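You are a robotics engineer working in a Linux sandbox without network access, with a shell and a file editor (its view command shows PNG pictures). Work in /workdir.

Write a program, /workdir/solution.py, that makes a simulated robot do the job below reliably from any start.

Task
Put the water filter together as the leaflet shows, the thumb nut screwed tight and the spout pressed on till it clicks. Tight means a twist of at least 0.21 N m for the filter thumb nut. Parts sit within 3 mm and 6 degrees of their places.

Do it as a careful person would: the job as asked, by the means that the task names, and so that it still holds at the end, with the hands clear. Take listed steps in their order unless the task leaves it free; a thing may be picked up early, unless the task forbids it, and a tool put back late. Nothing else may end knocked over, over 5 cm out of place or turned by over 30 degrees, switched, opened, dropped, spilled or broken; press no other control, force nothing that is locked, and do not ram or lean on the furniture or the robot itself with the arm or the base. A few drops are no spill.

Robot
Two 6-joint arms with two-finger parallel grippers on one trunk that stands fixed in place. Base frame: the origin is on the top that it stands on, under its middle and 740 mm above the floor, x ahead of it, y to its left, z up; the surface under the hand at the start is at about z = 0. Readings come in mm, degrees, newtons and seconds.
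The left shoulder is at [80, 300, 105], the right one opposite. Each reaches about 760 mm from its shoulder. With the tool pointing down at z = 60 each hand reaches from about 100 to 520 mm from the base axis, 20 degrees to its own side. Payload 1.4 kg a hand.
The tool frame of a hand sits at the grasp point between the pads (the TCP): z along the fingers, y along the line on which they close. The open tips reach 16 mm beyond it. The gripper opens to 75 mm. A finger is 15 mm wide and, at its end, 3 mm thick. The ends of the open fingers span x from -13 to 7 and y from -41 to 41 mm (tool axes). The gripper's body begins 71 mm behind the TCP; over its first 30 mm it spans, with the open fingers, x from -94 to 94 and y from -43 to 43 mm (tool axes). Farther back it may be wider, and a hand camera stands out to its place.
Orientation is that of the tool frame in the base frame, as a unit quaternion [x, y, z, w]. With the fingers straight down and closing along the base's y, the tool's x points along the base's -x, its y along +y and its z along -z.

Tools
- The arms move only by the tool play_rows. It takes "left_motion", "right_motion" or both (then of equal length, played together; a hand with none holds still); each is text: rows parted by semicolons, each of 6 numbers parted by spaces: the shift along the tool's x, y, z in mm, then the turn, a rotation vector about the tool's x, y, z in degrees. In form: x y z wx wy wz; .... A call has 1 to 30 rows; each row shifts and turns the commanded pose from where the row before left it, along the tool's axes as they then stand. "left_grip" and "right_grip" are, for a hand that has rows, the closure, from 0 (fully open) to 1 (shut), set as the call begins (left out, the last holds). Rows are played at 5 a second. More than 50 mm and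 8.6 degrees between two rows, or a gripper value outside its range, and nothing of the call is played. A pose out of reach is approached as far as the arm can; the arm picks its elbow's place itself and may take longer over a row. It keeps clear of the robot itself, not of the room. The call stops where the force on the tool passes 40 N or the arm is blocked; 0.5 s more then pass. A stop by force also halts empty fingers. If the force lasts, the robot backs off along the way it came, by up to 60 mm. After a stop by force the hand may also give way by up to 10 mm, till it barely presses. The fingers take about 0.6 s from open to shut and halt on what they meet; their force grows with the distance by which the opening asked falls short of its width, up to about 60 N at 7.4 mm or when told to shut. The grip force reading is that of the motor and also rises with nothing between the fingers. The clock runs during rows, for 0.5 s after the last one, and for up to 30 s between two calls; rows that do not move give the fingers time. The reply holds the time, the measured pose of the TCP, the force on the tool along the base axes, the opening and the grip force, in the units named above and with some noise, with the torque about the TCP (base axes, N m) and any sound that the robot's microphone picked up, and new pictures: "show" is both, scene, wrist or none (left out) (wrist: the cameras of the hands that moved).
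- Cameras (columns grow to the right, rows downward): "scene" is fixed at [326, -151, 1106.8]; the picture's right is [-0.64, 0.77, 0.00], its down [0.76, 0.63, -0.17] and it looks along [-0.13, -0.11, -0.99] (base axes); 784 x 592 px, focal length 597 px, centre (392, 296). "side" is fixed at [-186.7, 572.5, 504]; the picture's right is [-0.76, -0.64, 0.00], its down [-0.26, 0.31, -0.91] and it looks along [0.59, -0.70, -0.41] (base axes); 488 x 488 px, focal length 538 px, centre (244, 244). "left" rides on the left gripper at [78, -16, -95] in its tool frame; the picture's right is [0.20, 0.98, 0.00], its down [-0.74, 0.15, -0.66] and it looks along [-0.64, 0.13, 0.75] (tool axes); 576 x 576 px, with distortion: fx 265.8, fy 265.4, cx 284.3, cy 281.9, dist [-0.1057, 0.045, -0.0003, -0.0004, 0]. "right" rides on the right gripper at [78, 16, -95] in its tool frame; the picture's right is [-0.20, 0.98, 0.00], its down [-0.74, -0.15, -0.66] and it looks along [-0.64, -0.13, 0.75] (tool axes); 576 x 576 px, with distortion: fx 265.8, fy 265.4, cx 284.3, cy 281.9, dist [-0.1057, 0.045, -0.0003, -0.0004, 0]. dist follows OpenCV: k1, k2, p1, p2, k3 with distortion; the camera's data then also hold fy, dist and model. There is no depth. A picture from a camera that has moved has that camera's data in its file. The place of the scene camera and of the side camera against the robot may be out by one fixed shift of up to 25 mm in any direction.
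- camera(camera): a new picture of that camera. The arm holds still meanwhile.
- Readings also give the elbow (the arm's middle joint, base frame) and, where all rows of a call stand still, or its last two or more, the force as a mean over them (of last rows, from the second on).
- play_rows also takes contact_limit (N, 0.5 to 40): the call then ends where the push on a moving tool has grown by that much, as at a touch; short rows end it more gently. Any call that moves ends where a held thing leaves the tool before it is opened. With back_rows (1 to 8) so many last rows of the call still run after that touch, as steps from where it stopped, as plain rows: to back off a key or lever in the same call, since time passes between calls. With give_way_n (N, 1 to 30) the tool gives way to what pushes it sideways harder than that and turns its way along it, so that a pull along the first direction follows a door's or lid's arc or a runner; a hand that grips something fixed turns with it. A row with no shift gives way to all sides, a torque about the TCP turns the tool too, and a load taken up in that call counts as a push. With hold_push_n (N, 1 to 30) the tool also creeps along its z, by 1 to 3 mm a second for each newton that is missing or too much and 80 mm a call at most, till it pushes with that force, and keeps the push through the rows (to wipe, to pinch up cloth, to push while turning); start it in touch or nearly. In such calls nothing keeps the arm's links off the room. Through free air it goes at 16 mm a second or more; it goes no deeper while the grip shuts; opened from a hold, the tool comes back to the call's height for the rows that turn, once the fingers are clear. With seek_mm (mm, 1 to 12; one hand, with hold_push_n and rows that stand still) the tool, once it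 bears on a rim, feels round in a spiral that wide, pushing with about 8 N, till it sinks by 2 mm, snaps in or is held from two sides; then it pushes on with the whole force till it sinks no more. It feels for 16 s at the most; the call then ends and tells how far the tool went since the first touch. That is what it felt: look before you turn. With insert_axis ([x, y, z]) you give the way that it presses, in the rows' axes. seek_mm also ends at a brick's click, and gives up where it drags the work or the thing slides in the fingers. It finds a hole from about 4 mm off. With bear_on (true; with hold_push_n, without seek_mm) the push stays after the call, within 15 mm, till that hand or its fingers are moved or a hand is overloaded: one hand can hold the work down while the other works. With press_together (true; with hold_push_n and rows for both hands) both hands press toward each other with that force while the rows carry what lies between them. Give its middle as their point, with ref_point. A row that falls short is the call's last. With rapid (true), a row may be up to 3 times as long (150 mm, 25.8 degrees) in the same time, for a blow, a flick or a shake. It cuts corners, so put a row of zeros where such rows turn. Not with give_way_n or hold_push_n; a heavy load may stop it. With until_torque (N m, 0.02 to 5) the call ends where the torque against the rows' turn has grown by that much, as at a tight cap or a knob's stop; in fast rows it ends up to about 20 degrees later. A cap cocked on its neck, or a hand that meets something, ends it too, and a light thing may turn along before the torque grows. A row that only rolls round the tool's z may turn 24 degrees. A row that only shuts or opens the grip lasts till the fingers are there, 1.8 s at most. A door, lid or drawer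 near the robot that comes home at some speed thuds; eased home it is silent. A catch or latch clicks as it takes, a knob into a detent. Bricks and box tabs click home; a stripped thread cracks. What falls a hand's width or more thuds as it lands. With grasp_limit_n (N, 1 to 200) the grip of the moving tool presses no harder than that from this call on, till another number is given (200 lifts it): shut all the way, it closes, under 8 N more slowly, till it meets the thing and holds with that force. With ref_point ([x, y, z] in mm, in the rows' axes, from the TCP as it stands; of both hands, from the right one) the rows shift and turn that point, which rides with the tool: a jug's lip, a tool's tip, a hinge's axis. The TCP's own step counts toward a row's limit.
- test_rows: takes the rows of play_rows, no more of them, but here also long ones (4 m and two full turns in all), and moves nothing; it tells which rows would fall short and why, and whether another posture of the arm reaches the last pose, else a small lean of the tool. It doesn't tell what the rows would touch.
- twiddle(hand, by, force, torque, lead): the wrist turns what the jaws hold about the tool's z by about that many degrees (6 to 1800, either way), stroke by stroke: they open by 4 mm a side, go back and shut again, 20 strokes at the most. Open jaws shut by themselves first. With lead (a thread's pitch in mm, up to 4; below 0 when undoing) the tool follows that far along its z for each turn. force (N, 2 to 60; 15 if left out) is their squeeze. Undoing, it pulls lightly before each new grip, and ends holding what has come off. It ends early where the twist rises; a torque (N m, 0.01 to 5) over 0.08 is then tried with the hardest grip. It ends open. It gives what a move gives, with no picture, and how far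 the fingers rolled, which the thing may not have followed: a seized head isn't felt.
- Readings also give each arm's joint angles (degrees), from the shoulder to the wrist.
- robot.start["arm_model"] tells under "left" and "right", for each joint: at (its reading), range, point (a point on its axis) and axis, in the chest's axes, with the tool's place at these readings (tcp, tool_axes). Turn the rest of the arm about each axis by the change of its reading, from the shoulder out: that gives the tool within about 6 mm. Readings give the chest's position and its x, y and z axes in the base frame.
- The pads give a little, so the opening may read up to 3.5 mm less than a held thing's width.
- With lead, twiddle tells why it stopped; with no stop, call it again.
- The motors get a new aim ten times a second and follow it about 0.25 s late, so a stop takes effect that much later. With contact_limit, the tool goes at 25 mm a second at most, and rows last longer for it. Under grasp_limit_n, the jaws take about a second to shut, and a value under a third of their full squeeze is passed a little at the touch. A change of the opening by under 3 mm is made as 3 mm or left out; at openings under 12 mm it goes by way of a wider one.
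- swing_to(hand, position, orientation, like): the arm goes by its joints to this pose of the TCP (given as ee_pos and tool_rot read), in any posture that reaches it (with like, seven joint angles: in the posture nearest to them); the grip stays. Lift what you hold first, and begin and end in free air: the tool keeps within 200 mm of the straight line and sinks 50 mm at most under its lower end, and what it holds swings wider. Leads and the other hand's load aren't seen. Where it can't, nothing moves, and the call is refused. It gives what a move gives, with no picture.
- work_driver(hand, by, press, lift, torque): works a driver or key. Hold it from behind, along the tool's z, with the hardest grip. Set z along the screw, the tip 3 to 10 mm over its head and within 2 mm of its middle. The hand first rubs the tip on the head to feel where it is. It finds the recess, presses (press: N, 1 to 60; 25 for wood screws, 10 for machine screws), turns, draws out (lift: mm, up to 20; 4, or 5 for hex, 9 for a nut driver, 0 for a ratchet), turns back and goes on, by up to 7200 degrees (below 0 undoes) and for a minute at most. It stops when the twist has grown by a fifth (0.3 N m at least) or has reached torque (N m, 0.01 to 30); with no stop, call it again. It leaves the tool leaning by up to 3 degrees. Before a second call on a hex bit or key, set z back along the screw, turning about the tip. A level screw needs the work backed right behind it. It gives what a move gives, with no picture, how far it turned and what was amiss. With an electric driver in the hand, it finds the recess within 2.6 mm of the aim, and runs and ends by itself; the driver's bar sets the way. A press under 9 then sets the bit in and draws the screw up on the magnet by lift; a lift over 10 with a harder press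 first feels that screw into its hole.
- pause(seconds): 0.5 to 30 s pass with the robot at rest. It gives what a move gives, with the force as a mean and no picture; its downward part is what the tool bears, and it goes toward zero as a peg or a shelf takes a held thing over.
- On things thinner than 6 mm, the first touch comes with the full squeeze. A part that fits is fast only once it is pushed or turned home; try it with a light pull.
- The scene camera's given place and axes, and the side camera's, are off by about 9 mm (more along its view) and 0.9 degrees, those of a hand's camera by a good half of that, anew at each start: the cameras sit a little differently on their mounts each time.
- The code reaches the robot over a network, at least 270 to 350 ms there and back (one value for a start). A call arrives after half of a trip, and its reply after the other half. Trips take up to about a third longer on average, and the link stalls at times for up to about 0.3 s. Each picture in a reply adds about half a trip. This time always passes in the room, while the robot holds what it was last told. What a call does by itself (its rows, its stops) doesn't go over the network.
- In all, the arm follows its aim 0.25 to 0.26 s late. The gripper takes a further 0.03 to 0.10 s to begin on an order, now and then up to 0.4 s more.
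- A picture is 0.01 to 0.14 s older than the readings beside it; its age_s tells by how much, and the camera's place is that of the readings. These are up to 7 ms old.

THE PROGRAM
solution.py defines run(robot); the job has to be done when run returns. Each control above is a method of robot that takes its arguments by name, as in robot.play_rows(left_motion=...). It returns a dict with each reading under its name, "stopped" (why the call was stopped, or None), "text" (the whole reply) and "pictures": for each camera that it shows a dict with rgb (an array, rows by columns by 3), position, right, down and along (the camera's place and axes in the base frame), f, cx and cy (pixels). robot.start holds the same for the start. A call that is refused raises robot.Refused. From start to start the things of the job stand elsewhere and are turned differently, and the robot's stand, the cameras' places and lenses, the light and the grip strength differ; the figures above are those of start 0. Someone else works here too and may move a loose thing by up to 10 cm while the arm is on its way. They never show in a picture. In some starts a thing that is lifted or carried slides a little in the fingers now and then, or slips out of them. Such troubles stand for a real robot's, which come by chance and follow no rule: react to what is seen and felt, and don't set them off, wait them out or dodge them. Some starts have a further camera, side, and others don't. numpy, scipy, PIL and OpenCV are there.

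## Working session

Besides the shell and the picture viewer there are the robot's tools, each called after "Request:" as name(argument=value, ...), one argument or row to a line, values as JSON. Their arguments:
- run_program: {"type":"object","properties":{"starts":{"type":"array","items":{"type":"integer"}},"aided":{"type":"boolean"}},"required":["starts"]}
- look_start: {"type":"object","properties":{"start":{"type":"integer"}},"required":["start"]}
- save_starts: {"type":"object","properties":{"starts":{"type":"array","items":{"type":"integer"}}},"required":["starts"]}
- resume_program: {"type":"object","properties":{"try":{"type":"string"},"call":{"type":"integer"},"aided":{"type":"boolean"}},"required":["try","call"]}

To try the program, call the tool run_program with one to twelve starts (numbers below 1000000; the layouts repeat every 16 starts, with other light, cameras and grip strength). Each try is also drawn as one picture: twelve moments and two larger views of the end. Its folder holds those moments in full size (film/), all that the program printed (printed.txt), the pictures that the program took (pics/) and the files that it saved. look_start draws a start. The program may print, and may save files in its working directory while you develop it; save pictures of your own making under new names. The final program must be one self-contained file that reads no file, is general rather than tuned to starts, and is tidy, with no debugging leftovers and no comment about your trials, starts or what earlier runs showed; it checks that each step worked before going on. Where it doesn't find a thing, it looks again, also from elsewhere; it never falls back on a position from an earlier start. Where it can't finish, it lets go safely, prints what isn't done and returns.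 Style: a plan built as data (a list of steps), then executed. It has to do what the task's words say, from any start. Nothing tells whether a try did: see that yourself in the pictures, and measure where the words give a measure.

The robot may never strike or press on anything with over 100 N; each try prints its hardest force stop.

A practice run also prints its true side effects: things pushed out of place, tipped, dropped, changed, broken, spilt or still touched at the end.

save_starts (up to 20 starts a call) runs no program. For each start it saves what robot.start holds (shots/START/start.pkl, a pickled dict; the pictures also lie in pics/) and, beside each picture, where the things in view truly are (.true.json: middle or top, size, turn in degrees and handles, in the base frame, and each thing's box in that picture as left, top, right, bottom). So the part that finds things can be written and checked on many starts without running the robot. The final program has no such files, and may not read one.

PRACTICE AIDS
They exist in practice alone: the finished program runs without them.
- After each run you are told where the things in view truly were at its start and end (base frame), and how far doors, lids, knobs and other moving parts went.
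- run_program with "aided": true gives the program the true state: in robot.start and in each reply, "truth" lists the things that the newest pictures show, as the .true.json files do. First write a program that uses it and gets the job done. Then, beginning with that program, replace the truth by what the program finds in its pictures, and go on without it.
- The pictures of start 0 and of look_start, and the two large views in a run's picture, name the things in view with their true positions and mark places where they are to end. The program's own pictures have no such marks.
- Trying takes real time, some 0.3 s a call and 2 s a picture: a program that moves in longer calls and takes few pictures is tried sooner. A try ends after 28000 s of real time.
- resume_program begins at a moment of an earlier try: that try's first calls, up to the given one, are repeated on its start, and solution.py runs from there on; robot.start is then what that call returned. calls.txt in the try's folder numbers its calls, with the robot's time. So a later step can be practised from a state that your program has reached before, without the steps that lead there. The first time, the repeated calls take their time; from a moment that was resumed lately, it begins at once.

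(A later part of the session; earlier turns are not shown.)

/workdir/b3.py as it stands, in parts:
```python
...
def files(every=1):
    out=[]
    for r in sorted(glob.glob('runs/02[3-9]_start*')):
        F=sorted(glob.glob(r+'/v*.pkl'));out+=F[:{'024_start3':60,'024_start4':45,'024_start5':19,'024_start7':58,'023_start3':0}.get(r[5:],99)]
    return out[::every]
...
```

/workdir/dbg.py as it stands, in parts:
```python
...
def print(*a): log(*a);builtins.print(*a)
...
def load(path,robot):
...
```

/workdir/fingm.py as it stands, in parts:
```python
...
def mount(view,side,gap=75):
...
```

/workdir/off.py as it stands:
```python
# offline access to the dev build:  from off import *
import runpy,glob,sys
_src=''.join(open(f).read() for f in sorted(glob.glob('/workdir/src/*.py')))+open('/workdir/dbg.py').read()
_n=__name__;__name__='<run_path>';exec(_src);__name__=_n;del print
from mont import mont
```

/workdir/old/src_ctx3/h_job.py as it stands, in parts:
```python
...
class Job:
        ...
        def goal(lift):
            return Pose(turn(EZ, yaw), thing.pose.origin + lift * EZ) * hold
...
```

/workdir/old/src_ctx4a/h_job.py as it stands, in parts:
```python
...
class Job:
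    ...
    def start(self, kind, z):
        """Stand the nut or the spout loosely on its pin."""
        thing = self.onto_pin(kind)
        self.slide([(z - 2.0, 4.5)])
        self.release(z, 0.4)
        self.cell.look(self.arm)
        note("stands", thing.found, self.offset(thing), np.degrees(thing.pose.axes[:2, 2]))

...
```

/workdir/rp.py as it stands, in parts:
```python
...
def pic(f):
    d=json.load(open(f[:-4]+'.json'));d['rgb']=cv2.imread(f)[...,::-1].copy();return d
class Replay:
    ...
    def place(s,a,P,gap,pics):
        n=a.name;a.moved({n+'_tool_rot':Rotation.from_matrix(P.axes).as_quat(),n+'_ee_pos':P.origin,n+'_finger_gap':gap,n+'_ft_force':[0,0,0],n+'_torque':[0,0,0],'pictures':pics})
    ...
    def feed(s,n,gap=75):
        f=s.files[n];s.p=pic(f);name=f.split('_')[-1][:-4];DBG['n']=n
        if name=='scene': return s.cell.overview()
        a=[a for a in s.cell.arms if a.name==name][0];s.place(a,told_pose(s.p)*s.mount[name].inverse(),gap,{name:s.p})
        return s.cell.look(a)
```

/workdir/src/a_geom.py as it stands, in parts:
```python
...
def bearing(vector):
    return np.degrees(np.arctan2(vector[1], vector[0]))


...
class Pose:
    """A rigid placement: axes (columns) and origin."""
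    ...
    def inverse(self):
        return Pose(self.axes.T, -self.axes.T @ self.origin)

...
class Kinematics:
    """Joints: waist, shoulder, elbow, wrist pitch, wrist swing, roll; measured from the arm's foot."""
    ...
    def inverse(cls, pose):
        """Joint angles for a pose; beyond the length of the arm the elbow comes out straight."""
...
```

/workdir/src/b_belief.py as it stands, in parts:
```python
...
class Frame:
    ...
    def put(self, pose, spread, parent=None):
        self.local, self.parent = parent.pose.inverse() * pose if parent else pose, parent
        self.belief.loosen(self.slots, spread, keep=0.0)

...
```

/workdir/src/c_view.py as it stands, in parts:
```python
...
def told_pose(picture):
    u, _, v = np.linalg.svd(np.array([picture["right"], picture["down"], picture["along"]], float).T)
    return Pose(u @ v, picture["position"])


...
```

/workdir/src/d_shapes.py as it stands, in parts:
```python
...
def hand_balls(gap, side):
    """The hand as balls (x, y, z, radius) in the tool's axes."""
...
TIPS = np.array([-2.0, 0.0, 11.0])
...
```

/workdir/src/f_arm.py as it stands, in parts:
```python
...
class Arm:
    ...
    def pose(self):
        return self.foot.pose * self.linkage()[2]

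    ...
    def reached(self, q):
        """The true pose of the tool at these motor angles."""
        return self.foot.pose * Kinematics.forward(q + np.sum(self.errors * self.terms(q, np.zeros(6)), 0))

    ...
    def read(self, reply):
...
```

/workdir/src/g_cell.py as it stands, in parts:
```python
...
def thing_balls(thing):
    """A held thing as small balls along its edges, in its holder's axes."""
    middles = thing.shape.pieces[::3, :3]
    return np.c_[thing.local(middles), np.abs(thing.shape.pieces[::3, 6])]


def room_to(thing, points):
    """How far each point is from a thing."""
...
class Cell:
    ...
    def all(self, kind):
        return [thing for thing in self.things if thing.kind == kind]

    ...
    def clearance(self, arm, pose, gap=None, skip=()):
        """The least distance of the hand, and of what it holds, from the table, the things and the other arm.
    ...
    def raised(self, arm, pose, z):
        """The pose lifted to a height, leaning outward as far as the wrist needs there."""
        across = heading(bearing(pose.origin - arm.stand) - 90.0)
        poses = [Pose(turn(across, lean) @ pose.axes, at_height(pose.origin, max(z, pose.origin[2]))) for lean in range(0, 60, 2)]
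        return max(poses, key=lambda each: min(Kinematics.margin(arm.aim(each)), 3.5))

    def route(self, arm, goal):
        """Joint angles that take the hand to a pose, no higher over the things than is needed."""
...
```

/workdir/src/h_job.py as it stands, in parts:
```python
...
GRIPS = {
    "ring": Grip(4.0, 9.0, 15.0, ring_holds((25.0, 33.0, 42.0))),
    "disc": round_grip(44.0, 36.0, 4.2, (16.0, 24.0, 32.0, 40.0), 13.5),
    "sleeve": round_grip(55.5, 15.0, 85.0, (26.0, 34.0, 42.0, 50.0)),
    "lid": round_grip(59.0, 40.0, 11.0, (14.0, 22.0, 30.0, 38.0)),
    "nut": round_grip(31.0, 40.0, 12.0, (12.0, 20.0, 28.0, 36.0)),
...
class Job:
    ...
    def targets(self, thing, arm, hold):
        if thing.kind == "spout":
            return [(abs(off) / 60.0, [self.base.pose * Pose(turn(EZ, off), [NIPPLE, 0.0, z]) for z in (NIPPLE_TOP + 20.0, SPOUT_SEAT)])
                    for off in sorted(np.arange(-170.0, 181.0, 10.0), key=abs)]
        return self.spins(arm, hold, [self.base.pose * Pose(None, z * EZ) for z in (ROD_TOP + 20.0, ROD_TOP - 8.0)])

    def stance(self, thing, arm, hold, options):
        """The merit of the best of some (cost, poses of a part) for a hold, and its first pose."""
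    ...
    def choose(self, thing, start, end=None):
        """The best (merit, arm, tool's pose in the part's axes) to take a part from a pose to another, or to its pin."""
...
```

```bash
cd /workdir && cat > t48.py <<'EOF'
exec(open('/workdir/rp.py').read())
R=Replay('038_start59','/workdir/runs/039_start59/start.pkl')
log=lambda *a:None
for n in [n for n in R.files if 0<n<45]: R.feed(n)
log=print;a=R.cell.arms[1]
for n in (211,213,215,222,224,226,282,285,289,293,295,296,305,307):
    P=told_pose(pic(R.files[n]))*R.mount['right'].inverse()
    print(n,'tips',P(TIPS),'lean %.0f yaw %.0f'%(np.degrees(np.arccos(-P.axes[2,2])),bearing(P.axes[:,2])),'q',Kinematics.inverse(Pose(P.axes,P.origin-a.stand)),'finger',P([0,39,16]))
    if n in (213,215,293,295):
        R.feed(n,72)
        for t in R.cell.all('spout')+R.cell.all('lid'): print('      ',t.kind,t.pose.origin,bearing(t.pose.axes[:,0]).round(),t.doubted,'shown %.2f'%t.shown)
EOF
OMP_NUM_THREADS=1 python3 t48.py | cut -c1-170; awk '/== step 9/{f=1} /== step 10/{f=0} f' runs/039_start59/log.txt | head -5| cut -c1-170; ls runs/038_start59/pics | grep scene.png | tr '\n' ' '
```

```text
211 tips [ 382.3 -234.6  202.8] lean 23 yaw 11 q [11.6  2.3 82.5 72.1 -0.2  0. ] finger [ 374.6 -196.4  197.3]
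213 tips [373.5 214.6 184. ] lean 49 yaw 50 q [60.2 43.6 40.8 46.5 -7.6 -9.4] finger [345.9 242.5 180.8]
   look 213 c0 r jump [ 2.3 -2.  -0.7 -0.2 -0.  -0.2] sl6
       spout [353.5  97.7   6. ] 170.0 False shown 0.00
       lid [287.  171.6   5.9] -0.0 False shown 0.00
215 tips [372.7 211.9 142.5] lean 43 yaw 49 q [60.2 51.2 32.6 54.2 -7.8 -9.7] finger [345.  239.6 138. ]
   look 215 c0 r jump [ 0.4 -0.1 -0.2  0.   0.1 -0.1] tr9 sl6
       spout [353.6  97.8   6. ] 170.0 False shown 0.00
       lid [287.  171.6   5.9] -0.0 False shown 0.00
222 tips [368.7 206.5 137.4] lean 42 yaw 48 q [ 60.2  48.7  37.9  52.3  -7.8 -11.4] finger [341.6 234.7 133.5]
224 tips [ 381.4 -231.9  269.8] lean 40 yaw 13 q [11.4 -8.8 83.2 65.6  1.2  0.3] finger [ 374.7 -193.4  265.1]
226 tips [ 386.  -236.3  255.7] lean 39 yaw 10 q [11.5 -8.8 86.4 63.2 -0.8  0.2] finger [ 380.  -197.8  250.1]
282 tips [ 344.  -244.5  184.4] lean 30 yaw 9 q [ 11.7 -14.6 104.2  59.9  -1.4  -1.4] finger [ 338.2 -205.9  178.7]
285 tips [ 329.8 -224.5  211.4] lean 11 yaw 4 q [26.8 -6.3 89.8 86.5 -4.1 95.4] finger [ 299.2 -246.7  200.2]
289 tips [ 307.  -247.6  213.8] lean 20 yaw -11 q [   7.   -20.6  101.2   80.4   -6.  -104.4] finger [ 345.2 -251.2  222.3]
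293 tips [288.5 150.8 129.7] lean 25 yaw 54 q [64.8 43.  43.  69.7 -4.6  0.3] finger [254.3 168.4 121.4]
   look 293 c0 r jump [ 2.1 -1.8  1.5 -0.  -0.4 -0.3] tr9 RI3 li10 SL3 sp7
       spout [353.4  98.1   6. ] 170.0 False shown 0.96
       lid [287.2 172.    5.9] 0.0 False shown 1.00
295 tips [301.5 160.6 119.6] lean 30 yaw 46 q [65.6 39.9 52.4 59.  -9.5  0.1] finger [268.8 179.5 108.6]
   spotted lid 0.58 [277.8 163.1   6. ] -0
   spotted sleeve 0.41 [332.9 121.3  35. ] -166
   look 295 c0 r jump [ 0.   0.   0.2  0.  -0.  -0. ] TR6 RI2 LI5 SL5 SP5
       spout [353.5  98.1   6. ] 170.0 True shown 0.97
       lid [277.8 163.1   6. ] -0.0 False shown 1.00
296 tips [299.7 162.2 119.3] lean 30 yaw 47 q [65.7 39.9 52.4 58.8 -9.1  0.1] finger [266.8 181.  108.6]
305 tips [273.9 166.4  66.8] lean 22 yaw 97 q [63.4 48.5 46.9 66.  12.2 29.1] finger [235.  163.2  62.1]
307 tips [276.5 174.1  34.9] lean 22 yaw 97 q [63.6 50.  51.5 59.7 12.1 29. ] finger [237.6 170.9  30.2]
== step 9 fit the lid call 189 t 497 cpu 36
   choose lid [-16.2 -16.2 -16.2 -16.2   2.2   7.5   6.4   5.8]
   look 63 c191 r jump [-0.3 -0.2 -1.4 -0.2  0.  -0. ] tr9 li10 sp7
   look 64 c193 r jump [-0.4  0.7  0.5  0.1 -0.1  0.1] tr10 li10 NU4 sp8
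   at [-0.5 -1.2 -0.6 -0.1 -0.4  0.7]
000_scene.png 007_scene.png 462_scene.png 466_scene.png 
```

```bash
cd /workdir && cat > t49.py <<'EOF'
exec(open('/workdir/rp.py').read())
note=lambda *a:None
R=Replay('038_start59','/workdir/runs/039_start59/start.pkl')
def at(job,n,gap):
    a=job.cell.arms[1];R.place(a,told_pose(pic(R.files[n]))*R.mount['right'].inverse(),gap,{});return a
def show(c,a,goal):
    sp=c.all('spout')[0];print('start %.1f goal %.1f'%(c.clearance(a,a.pose),c.clearance(a,goal)),'spout',sp.pose.origin)
    for q in c.route(a,goal):
        P=a.reached(q);b=hand_balls(a.gap,a.side)
        if a.held: b=np.vstack([b,thing_balls(a.held)])
        d=room_to(sp,P(b[:,:3]))-b[:,3]
        if d.min()<60: print('  ',P(TIPS),'clr %.1f spout %.1f'%(c.clearance(a,P),d.min()),b[d.argmin()])
job=load('039_start59/p8',None);c=job.cell;a=at(job,289,71.5);lid=c.all('lid')[0]
m,_,g=job.choose(lid,lid.pose);goal=lid.pose*g;print(m,bearing(goal.axes[:,2]));show(c,a,c.raised(a,goal,goal.origin[2]+54))
job=load('039_start59/p7',None);c=job.cell;a=at(job,222,55);sl=c.all('sleeve')[0]
sl.put(a.pose*GRIPS['sleeve'].holds[2].inverse(),np.zeros(6),a);a.held=sl;job.arm=a;hold=sl.local.inverse()
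show(c,a,job.stance(sl,a,hold,job.targets(sl,a,hold))[1]*hold)
EOF
OMP_NUM_THREADS=1 python3 t49.py | cut -c1-170
```

```text
7.5 64.37365820467315
start 67.5 goal 4.9 spout [350.4  99.4   6. ]
   [350.8  42.9 181. ] clr 59.7 spout 59.7 [ 2.  37.2 14.   2. ]
   [341.6  71.6 169.2] clr 42.6 spout 42.6 [ 2.  37.2 14.   2. ]
   [331.1  97.5 157.3] clr 37.0 spout 37.0 [ 2.  37.2 14.   2. ]
   [319.9 120.  146.1] clr 13.0 spout 13.0 [  2.  -37.2  14.    2. ]
   [309.1 138.7 136. ] clr 7.2 spout 7.2 [  2.  -37.2  14.    2. ]
   [299.6 153.3 127.7] clr 15.6 spout 16.2 [  2.  -38.2   5.    3. ]
   [292.2 163.8 121.4] clr 22.8 spout 24.7 [  1.  -39.2  -8.    4. ]
   [287.5 170.1 117.5] clr 26.3 spout 29.8 [ -1.  -42.8 -24.    7. ]
   [285.9 172.2 116.2] clr 27.7 spout 31.2 [ -1.  -42.8 -24.    7. ]
   [285.8 172.   93.5] clr 15.8 spout 21.1 [ -4.  -46.8 -42.   10. ]
   [285.7 171.9  78.8] clr 9.1 spout 16.0 [ -6.  -49.8 -58.   12. ]
   [285.7 171.9  73.2] clr 5.9 spout 12.8 [ -6.  -49.8 -58.   12. ]
   [285.7 171.9  70.9] clr 4.9 spout 11.8 [ -6.  -49.8 -58.   12. ]
start 12.6 goal -4.5 spout [350.3  99.2   6. ]
   [376.9 199.4 130.6] clr 14.7 spout 43.6 [  84.   16. -103.   19.]
   [383.7 189.9 136.6] clr 20.8 spout 43.0 [  84.   16. -103.   19.]
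   [394.2 173.9 146.2] clr 23.2 spout 46.6 [  84.   16. -103.   19.]
   [407.1 151.6 158.8] clr 30.5 spout 42.5 [52.9 -0.  71.9 28. ]
   [420.7 123.1 173.5] clr 39.1 spout 39.1 [52.9 -0.  71.9 28. ]
   [433.4  89.2 189.4] clr 48.4 spout 48.4 [52.9 -0.  71.9 28. ]
```

```bash
cd /workdir && wc -l src/*.py && cat src/g_cell.py
```

```text
   151 src/a_geom.py
    63 src/b_belief.py
   111 src/c_view.py
   210 src/d_shapes.py
   233 src/e_sight.py
   228 src/f_arm.py
   315 src/g_cell.py
   643 src/h_job.py
    48 src/i_plan.py
  2002 total
# ---------------------------------------------------------------- the work place

TABLE = np.array([[80.0, -800.0], [540.0, 750.0]])
ON_RIBS = ("ring", "disc")
ON_TABLE = ("tray", "base")
PARKING = {"left": 26.0, "right": -70.0}


def thing_balls(thing):
    """A held thing as small balls along its edges, in its holder's axes."""
    middles = thing.shape.pieces[::3, :3]
    return np.c_[thing.local(middles), np.abs(thing.shape.pieces[::3, 6])]


def room_to(thing, points):
    """How far each point is from a thing."""
    local = thing.pose.inverse()(points)
    if thing.kind == "tray":
        out = np.max(np.abs(local[:, :2]) - [111.0, 131.0], 1)
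        rim = np.hypot(np.maximum(np.abs(out) - 4.0, 0.0), np.maximum(local[:, 2] - 19.0, 0.0))
        return np.where(out < 0.0, np.minimum(rim, local[:, 2] - TRAY_FLOOR), rim)
    if thing.kind == "ribs":
        return np.linalg.norm(np.maximum(np.abs(np.abs(local) - [9.0, 0.0, 0.0]) - [1.5, 28.0, RIBS], 0.0), axis=1)
    x, _, outer, low, high = np.array(thing.shape.tubes + thing.shape.hull).T[:, :, None]
    out, up = np.hypot(local[:, 0] - x, local[:, 1]) - outer, np.maximum(local[:, 2] - high, low - local[:, 2])
    return np.min(np.hypot(np.maximum(out, 0.0), np.maximum(up, 0.0)) + np.minimum(np.maximum(out, up), 0.0), 0)


def self_room(q, balls):
    """How far the hand's balls are from the arm's own foot and upper arm."""
    elbow, _, tool = Kinematics.chain(q)
    points, room = tool(balls[:, :3]), np.inf
    for start, end, radius in ((-105.0 * EZ, np.zeros(3), 58.0), (20.0 * heading(q[0]), elbow, 50.0)):
        share = np.clip((points - start) @ (end - start) / np.sum((end - start) ** 2), 0.0, 1.0)
        apart = np.linalg.norm(points - start - np.outer(share, end - start), axis=1)
        room = min(room, np.min(apart - balls[:, 3]) - radius)
    return room


class Cell:
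    """The robot and the things around it: looking, and getting about without touching."""

    WANTED = (("tray", "tray", "base"),
              ("ring", "disc", "disc", "disc", "carbon cartridge", "resin cartridge", "mineral cartridge", "lid", "nut"),
              ("sleeve",), ("spout",))

    def __init__(self, robot):
        self.robot, self.belief = robot, Belief()
        self.arms = [Arm(robot, self.belief, name) for name in ("left", "right")]
        self.arms[0].other, self.arms[1].other = self.arms[::-1]
        self.scene = Frame(self.belief, told_pose(robot.start["pictures"]["scene"]), [18.0, 18.0, 20.0, 0.8, 0.8, 0.8])
        self.resting = {arm.name: arm.balls(self.roost(arm, PARKING[arm.name])) for arm in self.arms}
        self.things = []
        self.unseen = [Thing(self.belief, kind, Pose(), np.zeros(6)) for kind in sum(self.WANTED, ())]

    def all(self, kind):
        return [thing for thing in self.things if thing.kind == kind]

    # -- looking

    def picture(self, arm):
        """A new view from a hand's camera, with the hand itself left out."""
        arm.send([arm.command], show="wrist")
        view = View(arm.reply["pictures"].pop(arm.name), arm.camera)
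        if arm.gap > OPEN - 1.0 and arm.finger_looks < 4:
            absorb(self.belief, view, [arm.fingers], [])
            arm.finger_looks += arm.fingers.found
        for block in hand_blocks(arm.gap):
            view.block(arm.camera.local.inverse()(block))
        view.in_front = arm.held if arm.gap > 28.0 else None
        return view

    def look(self, arm):
        """Bring all that a hand's camera shows up to date."""
        view = self.picture(arm)
        self.belief.loosen(arm.slots[:6], np.full(6, 0.02))
        things = [thing for thing in self.things if thing.kind != "ribs"]
        loose = [thing for thing in things if not thing.parent]
        for thing in loose:
            thing.loosen(lying(0.15, 0.05 * thing.shape.turned, 0.6 if thing.kind == "spout" else 0.03))
        absorb(self.belief, view, things, self.things)
        for thing in loose:
            riders = [other for other in self.things if other.parent is thing and other.shown > 0.25]
            thing.found |= 2 * sum(other.found for other in riders) > len(riders)
            if thing.found:
                self.confirm(thing)
            elif thing.shown > 0.6 or sum(other.shown for other in riders) > 1.2:
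                thing.doubt()
        self.gather(view)
        return view

    def overview(self):
        """Search the scene camera's picture, with the arms left out."""
        view = View(self.robot.camera(camera="scene")["pictures"]["scene"], self.scene)
        cube = np.mgrid[-1:2:2, -1:2:2, -1:2:2].reshape(3, -1).T
        for arm in self.arms:
            joints = arm.foot.pose(arm.linkage()[0][[0, 2, 3]])
            for a, b in zip(joints, [*joints[1:], arm.pose.origin]):
                view.block(self.scene.pose.inverse()(np.vstack([a + 35.0 * cube, b + 35.0 * cube])))
        self.gather(view)
        return view

    def confirm(self, thing):
        """Note that a close look has shown a thing; a ring or disc is first seen on two ribs that run along its tray."""
        if thing.kind in ON_RIBS and not thing.confirmed and thing.pose.origin[2] > RIBS - 2.0:
            self.things.append(Thing(self.belief, "ribs", Pose(None, at_height(thing.pose.origin, 0.0)), np.zeros(6)))
        for ribs in self.all("ribs"):
            ribs.local.axes = min(self.all("tray"), key=lambda tray: np.linalg.norm(tray.pose.origin - ribs.pose.origin)).pose.axes
        thing.confirmed, thing.doubted, thing.home, thing.stray = True, False, thing.pose.origin, 150.0

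    # -- searching

    def on_tray(self, points, margin=0.0):
        return np.any([np.all(np.abs(tray.pose.inverse()(points)[..., :2]) < np.array([108.0, 128.0]) - margin, -1)
                       for tray in self.all("tray")] or [np.zeros(points.shape[:-1], bool)], 0)

    def places(self, thing, points):
        """The places over these points of the table at which a thing could stand."""
        laid_out = not thing.confirmed and thing.kind not in ON_TABLE
        free = self.on_tray(points, 8.0) if laid_out else np.ones(len(points), bool)
        floor = RIBS if laid_out and thing.kind in ON_RIBS else TRAY_FLOOR
        z = np.where(self.on_tray(points) & (thing.kind not in ON_TABLE), floor, 0.0)
        for other in self.things:
            apart = np.linalg.norm((points - other.pose.origin)[:, :2], axis=1)
            rival = other is not thing and (other.kind == "tray") == (thing.kind == "tray")
            if other.kind == "ribs" and thing.kind not in ON_TABLE:
                z[apart < 12.0] = RIBS
            elif rival and not other.parent and not other.doubted:
                free &= apart > 0.85 * (other.shape.radius + thing.shape.radius)
        return (points * [1.0, 1.0, 0.0] + np.outer(z, EZ))[free]

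    def traces(self, thing, view):
        """Good sightings of a thing; the clear sleeve and the shiny spout take several close views."""
        views, least = [view], 0.42
        if thing.kind == "tray":
            least = 0.36 if view.camera is self.scene else 0.55
        if thing.kind in FAINT:
            if view.camera is self.scene:
                return []
            views = thing.clues = (thing.clues + [view])[-3:]
            least = {"sleeve": (0.52, 0.42, 0.4), "spout": (1.0, 0.42, 0.37)}[thing.kind][len(views) - 1]
        known = [other for other in self.things if other.standing() and not other.doubted and thing.kind not in ON_TABLE]
        low, high = thing.home + [[-thing.stray], [thing.stray]] if thing.confirmed else TABLE
        stacked = thing.kind == "base" and any(other.parent is thing for other in self.things)
        shape = SHAPES["plate"] if stacked else thing.shape
        views, rest = [unexplained(each, known) for each in views], partial(self.places, thing)
        upright = sightings(views, shape, UPRIGHT, low, high, rest)
        found, thing.hints = [(score, pose) for score, pose in upright if score > least], thing.hints + upright[:1]
        if thing.confirmed and view.camera is not self.scene and len(thing.clues) != 1:
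            found += [(score - 0.08, pose) for posture in shape.postures
                      for score, pose in sightings(views[-1:], shape, posture, low, high, rest) if score > 0.44]
        return found

    def gather(self, view):
        """Search a view for what has not been seen yet or is no longer where it was; the clearest first."""
        for kinds in self.WANTED:
            sought = [thing for thing in self.unseen + [thing for thing in self.things if thing.doubted] if thing.kind in kinds]
            offers = [(score, thing, pose) for thing in sought for score, pose in self.traces(thing, view)]
            for score, thing, pose in sorted(offers, key=lambda offer: -offer[0] - 0.05 * offer[1].doubted):
                if thing in sought and len(self.places(thing, pose.origin[None])):
                    sought.remove(thing)
                    self.adopt(view, thing, pose)
                    note("spotted", thing.kind, "%.2f" % score, thing.pose.origin, "%.0f" % bearing(thing.pose.axes[:, 0]))

    def adopt(self, view, thing, pose):
        """Take a thing to be where a search has shown it. A lying nut's ends look alike: it points as it last did."""
        if thing.kind == "nut" and pose.axes[:, 2] @ thing.pointing < 0.0:
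            pose = pose * Pose(turn(EX, 180.0), 21.5 * EZ)
        thing.fallen = pose.toppled() or thing.fallen and thing.kind in ON_RIBS
        thing.put(pose, lying(60.0, 20.0 * thing.shape.turned))
        if thing.fallen:
            thing.loosen([0.0, 0.0, 3.0, 5.0, 5.0, 5.0], thing.middle())
        if thing in self.unseen:
            self.unseen.remove(thing)
            self.things.append(thing)
        self.belief.cover, _ = refine(self.belief, view, [thing], self.things, self.belief.cover,
                                      np.zeros(len(self.belief.cover)), (1.3, 1.0, 0.8))
        pixel = np.linalg.norm(view.eye.origin - pose.origin) / view.focal[0]
        thing.loosen(pixel * (lying(3.5, 0.8) if thing.kind == "tray" else lying(0.4, 0.3 * thing.shape.turned)))
        thing.doubted, thing.clues = False, []

    def lookouts(self, thing):
        """Take one view after another in which a thing may show: where it was or seemed to be, then all round."""
        holder = next((arm for arm in self.arms if arm.held), None)

        def tour(centres, swings):
            for centre in centres:
                for swing in swings:
                    yield self.inspect(at_height(centre, 20.0), swing, holder)
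                yield self.overview()

        def from_afar():
            for arm, out in product([holder] if holder else self.arms[::-1], (-40.0, -10.0, 20.0)):
                self.perch(arm, out * arm.side)
                yield self.overview()
                yield self.look(arm)

        if thing.confirmed:
            yield from tour([thing.home], (0.0, 60.0, -60.0))
            yield from tour([thing.home + 0.8 * thing.stray * heading(a) for a in range(0, 360, 60)], (0.0,))
        elif thing.kind in ON_TABLE:
            yield from from_afar()
        yield from tour([pose.origin for _, pose in sorted(thing.hints, key=lambda hint: -hint[0])[:1]], (45.0, -45.0, 0.0))
        yield from tour([tray.pose([x, y, 0.0]) for tray in self.all("tray") for x in (-50.0, 50.0) for y in (-60.0, 60.0)], (40.0, -40.0))
        yield from from_afar()

    def hunt(self, thing):
        """Look from here and there till a thing is found."""
        views = self.lookouts(thing)
        while thing in self.unseen or thing.doubted:
            if next(views, "none left") == "none left":
                raise Trouble("the %s is nowhere to be seen" % thing.kind)

    # -- getting about

    def clearance(self, arm, pose, gap=None, skip=()):
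        """The least distance of the hand, and of what it holds, from the table, the things and the other arm.

        Far behind the tips the hand's place is less sure, so its first millimetres from a part count for little.
        The same goes for the room to the right of the trays, where household things may stand.
        """
        balls = hand_balls(arm.gap if gap is None else gap, arm.side)
        if arm.held and arm.held not in skip:
            balls = np.vstack([balls, thing_balls(arm.held)])
        points, berth = pose(balls[:, :3]), np.clip(0.1 * (TIPS[2] - balls[:, 2]), 0.0, 7.0)
        room = np.minimum(points[:, 2], np.linalg.norm(points[:, :2], axis=1) - 55.0)
        for thing in self.things:
            if thing.standing() and thing not in skip:
                apart = room_to(thing, points)
                unsure = np.clip(0.92 * (apart - balls[:, 3]), 0.0, berth) * (thing.kind not in ON_TABLE)
                room = np.minimum(room, apart - unsure)
        beyond = min((tray.pose.origin[1] for tray in self.all("tray")), default=TABLE[0, 1]) - 143.0
        apart = np.maximum(points[:, 1] - beyond, points[:, 2] - 92.0)
        room = np.minimum(room, apart - np.clip(0.97 * (apart - balls[:, 3]), 0.0, 16.0))
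        others = self.resting[arm.other.name]
        room = np.minimum(room, np.min(np.linalg.norm(points[:, None] - others[:, :3], axis=2) - others[:, 3], 1) - 45.0)
        return np.min(room - balls[:, 3])

    def ease(self, arm, pose):
        """Degrees to the nearest joint stop, or less where the wrist's axes line up or the hand nears its own arm."""
        q = arm.aim(pose)
        return min(Kinematics.margin(q), 78.0 - abs(q[4]), self_room(q, hand_balls(OPEN, arm.side)[::2]) / 2.0)

    def raised(self, arm, pose, z):
        """The pose lifted to a height, leaning outward as far as the wrist needs there."""
        across = heading(bearing(pose.origin - arm.stand) - 90.0)
        poses = [Pose(turn(across, lean) @ pose.axes, at_height(pose.origin, max(z, pose.origin[2]))) for lean in range(0, 60, 2)]
        return max(poses, key=lambda each: min(Kinematics.margin(arm.aim(each)), 3.5))

    def route(self, arm, goal):
        """Joint angles that take the hand to a pose, no higher over the things than is needed."""
        start, routes, balls = arm.pose, [], hand_balls(OPEN, arm.side)[::2]
        enough = min(22.0, self.clearance(arm, start) - 1.5, self.clearance(arm, goal) - 1.5)
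        for z in [0.0] + list(np.arange(max(min(start.origin[2], goal.origin[2]), 60.0) + 20.0, 330.0, 25.0)):
            first, last = (self.raised(arm, pose, z) if z > pose.origin[2] else pose for pose in (start, goal))
            a, b = arm.aim(first), arm.aim(last)
            if z > 0.0 and min(Kinematics.margin(a), Kinematics.margin(b)) < -3.0:
                continue
            count = int(max(np.abs(b - a).max() / 5.5, np.linalg.norm(last.origin - first.origin) / 32.0)) + 2
            middle = [a + (b - a) * share for share in np.sin(np.linspace(0, np.pi / 2, count + 3)[1:]) ** 2]
            path = ((arm.line(start, first, 25.0)[:-2] if first is not start else []) + middle
                    + (arm.line(last, goal, 25.0) if last is not goal else []))
            room = min(min(self.clearance(arm, arm.reached(q)), self_room(q, balls) + 15.0) for q in path)
            routes.append((room, path))
            if room > enough:
                break
        return max(routes, key=lambda route: route[0])[1]

    def travel(self, arm, goal, **options):
        """Take the hand to a pose in free air, with the other arm out of the way."""
        if self.ease(arm, goal) < -3.0:
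            raise Mishap("the %s arm does not reach far enough" % arm.name)
        self.park(arm.other)
        arm.follow(self.route(arm, goal), **options)

    def rise(self, arm, z=225.0):
        """Straight up out of whatever stands around the hand."""
        start = arm.pose
        if start.origin[2] < z - 5.0:
            count = int((z - start.origin[2]) / 16.0) + 2
            arm.follow([arm.aim(self.raised(arm, start, each)) for each in np.linspace(start.origin[2], z, count)[1:]])

    def roost(self, arm, out):
        return Pose(attitude(out, 28.0), at_height(arm.stand + 200.0 * heading(out), 250.0))

    def perch(self, arm, out):
        self.travel(arm, self.roost(arm, out))

    def park(self, arm):
        if not arm.parked:
            arm.follow(self.route(arm, self.roost(arm, PARKING[arm.name])))
            arm.parked = True

    def vantage(self, arm, point, swing):
        """A pose from which the hand's camera looks down at a point, about `swing` off the way out from its arm."""
        choices, outward = [], bearing(point - arm.stand)
        for lean, roll, aside in product(np.arange(6.0, 52.0, 8.0), np.arange(-110.0, 111.0, 20.0), np.arange(-80.0, 81.0, 20.0)):
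            axes = attitude(outward + aside, lean) @ turn(EZ, roll)
            eye = Pose(axes) * arm.camera.local
            for tilt, height in product((28.0, 18.0), (230.0, 185.0)):
                ray = eye.axes @ turn(EX, tilt) @ EZ
                pose = Pose(axes, point - eye.origin - ray * (point[2] - height - eye.origin[2]) / ray[2])
                twisted = abs(wrap(bearing(pose.origin - arm.stand) - outward - aside))
                choices.append((6.0 * ray[2] - tilt / 15.0 - height / 60.0 + abs(wrap(bearing(ray) - outward - swing)) / 20.0 + twisted / 40.0, pose))
        return next((pose for _, pose in sorted(choices, key=lambda choice: choice[0])
                     if self.ease(arm, pose) > 4.0 and self.clearance(arm, pose) > 20.0), None)

    def inspect(self, point, swing=0.0, arm=None):
        """Look down at a point, with a hand that is busy or else with the one that suits best."""
        for arm in [arm] if arm else sorted(self.arms, key=lambda arm: abs(np.linalg.norm(point - arm.stand) - 400.0)):
            pose = self.vantage(arm, point, swing)
            if pose:
                self.travel(arm, pose)
                return self.look(arm)
        return None
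```

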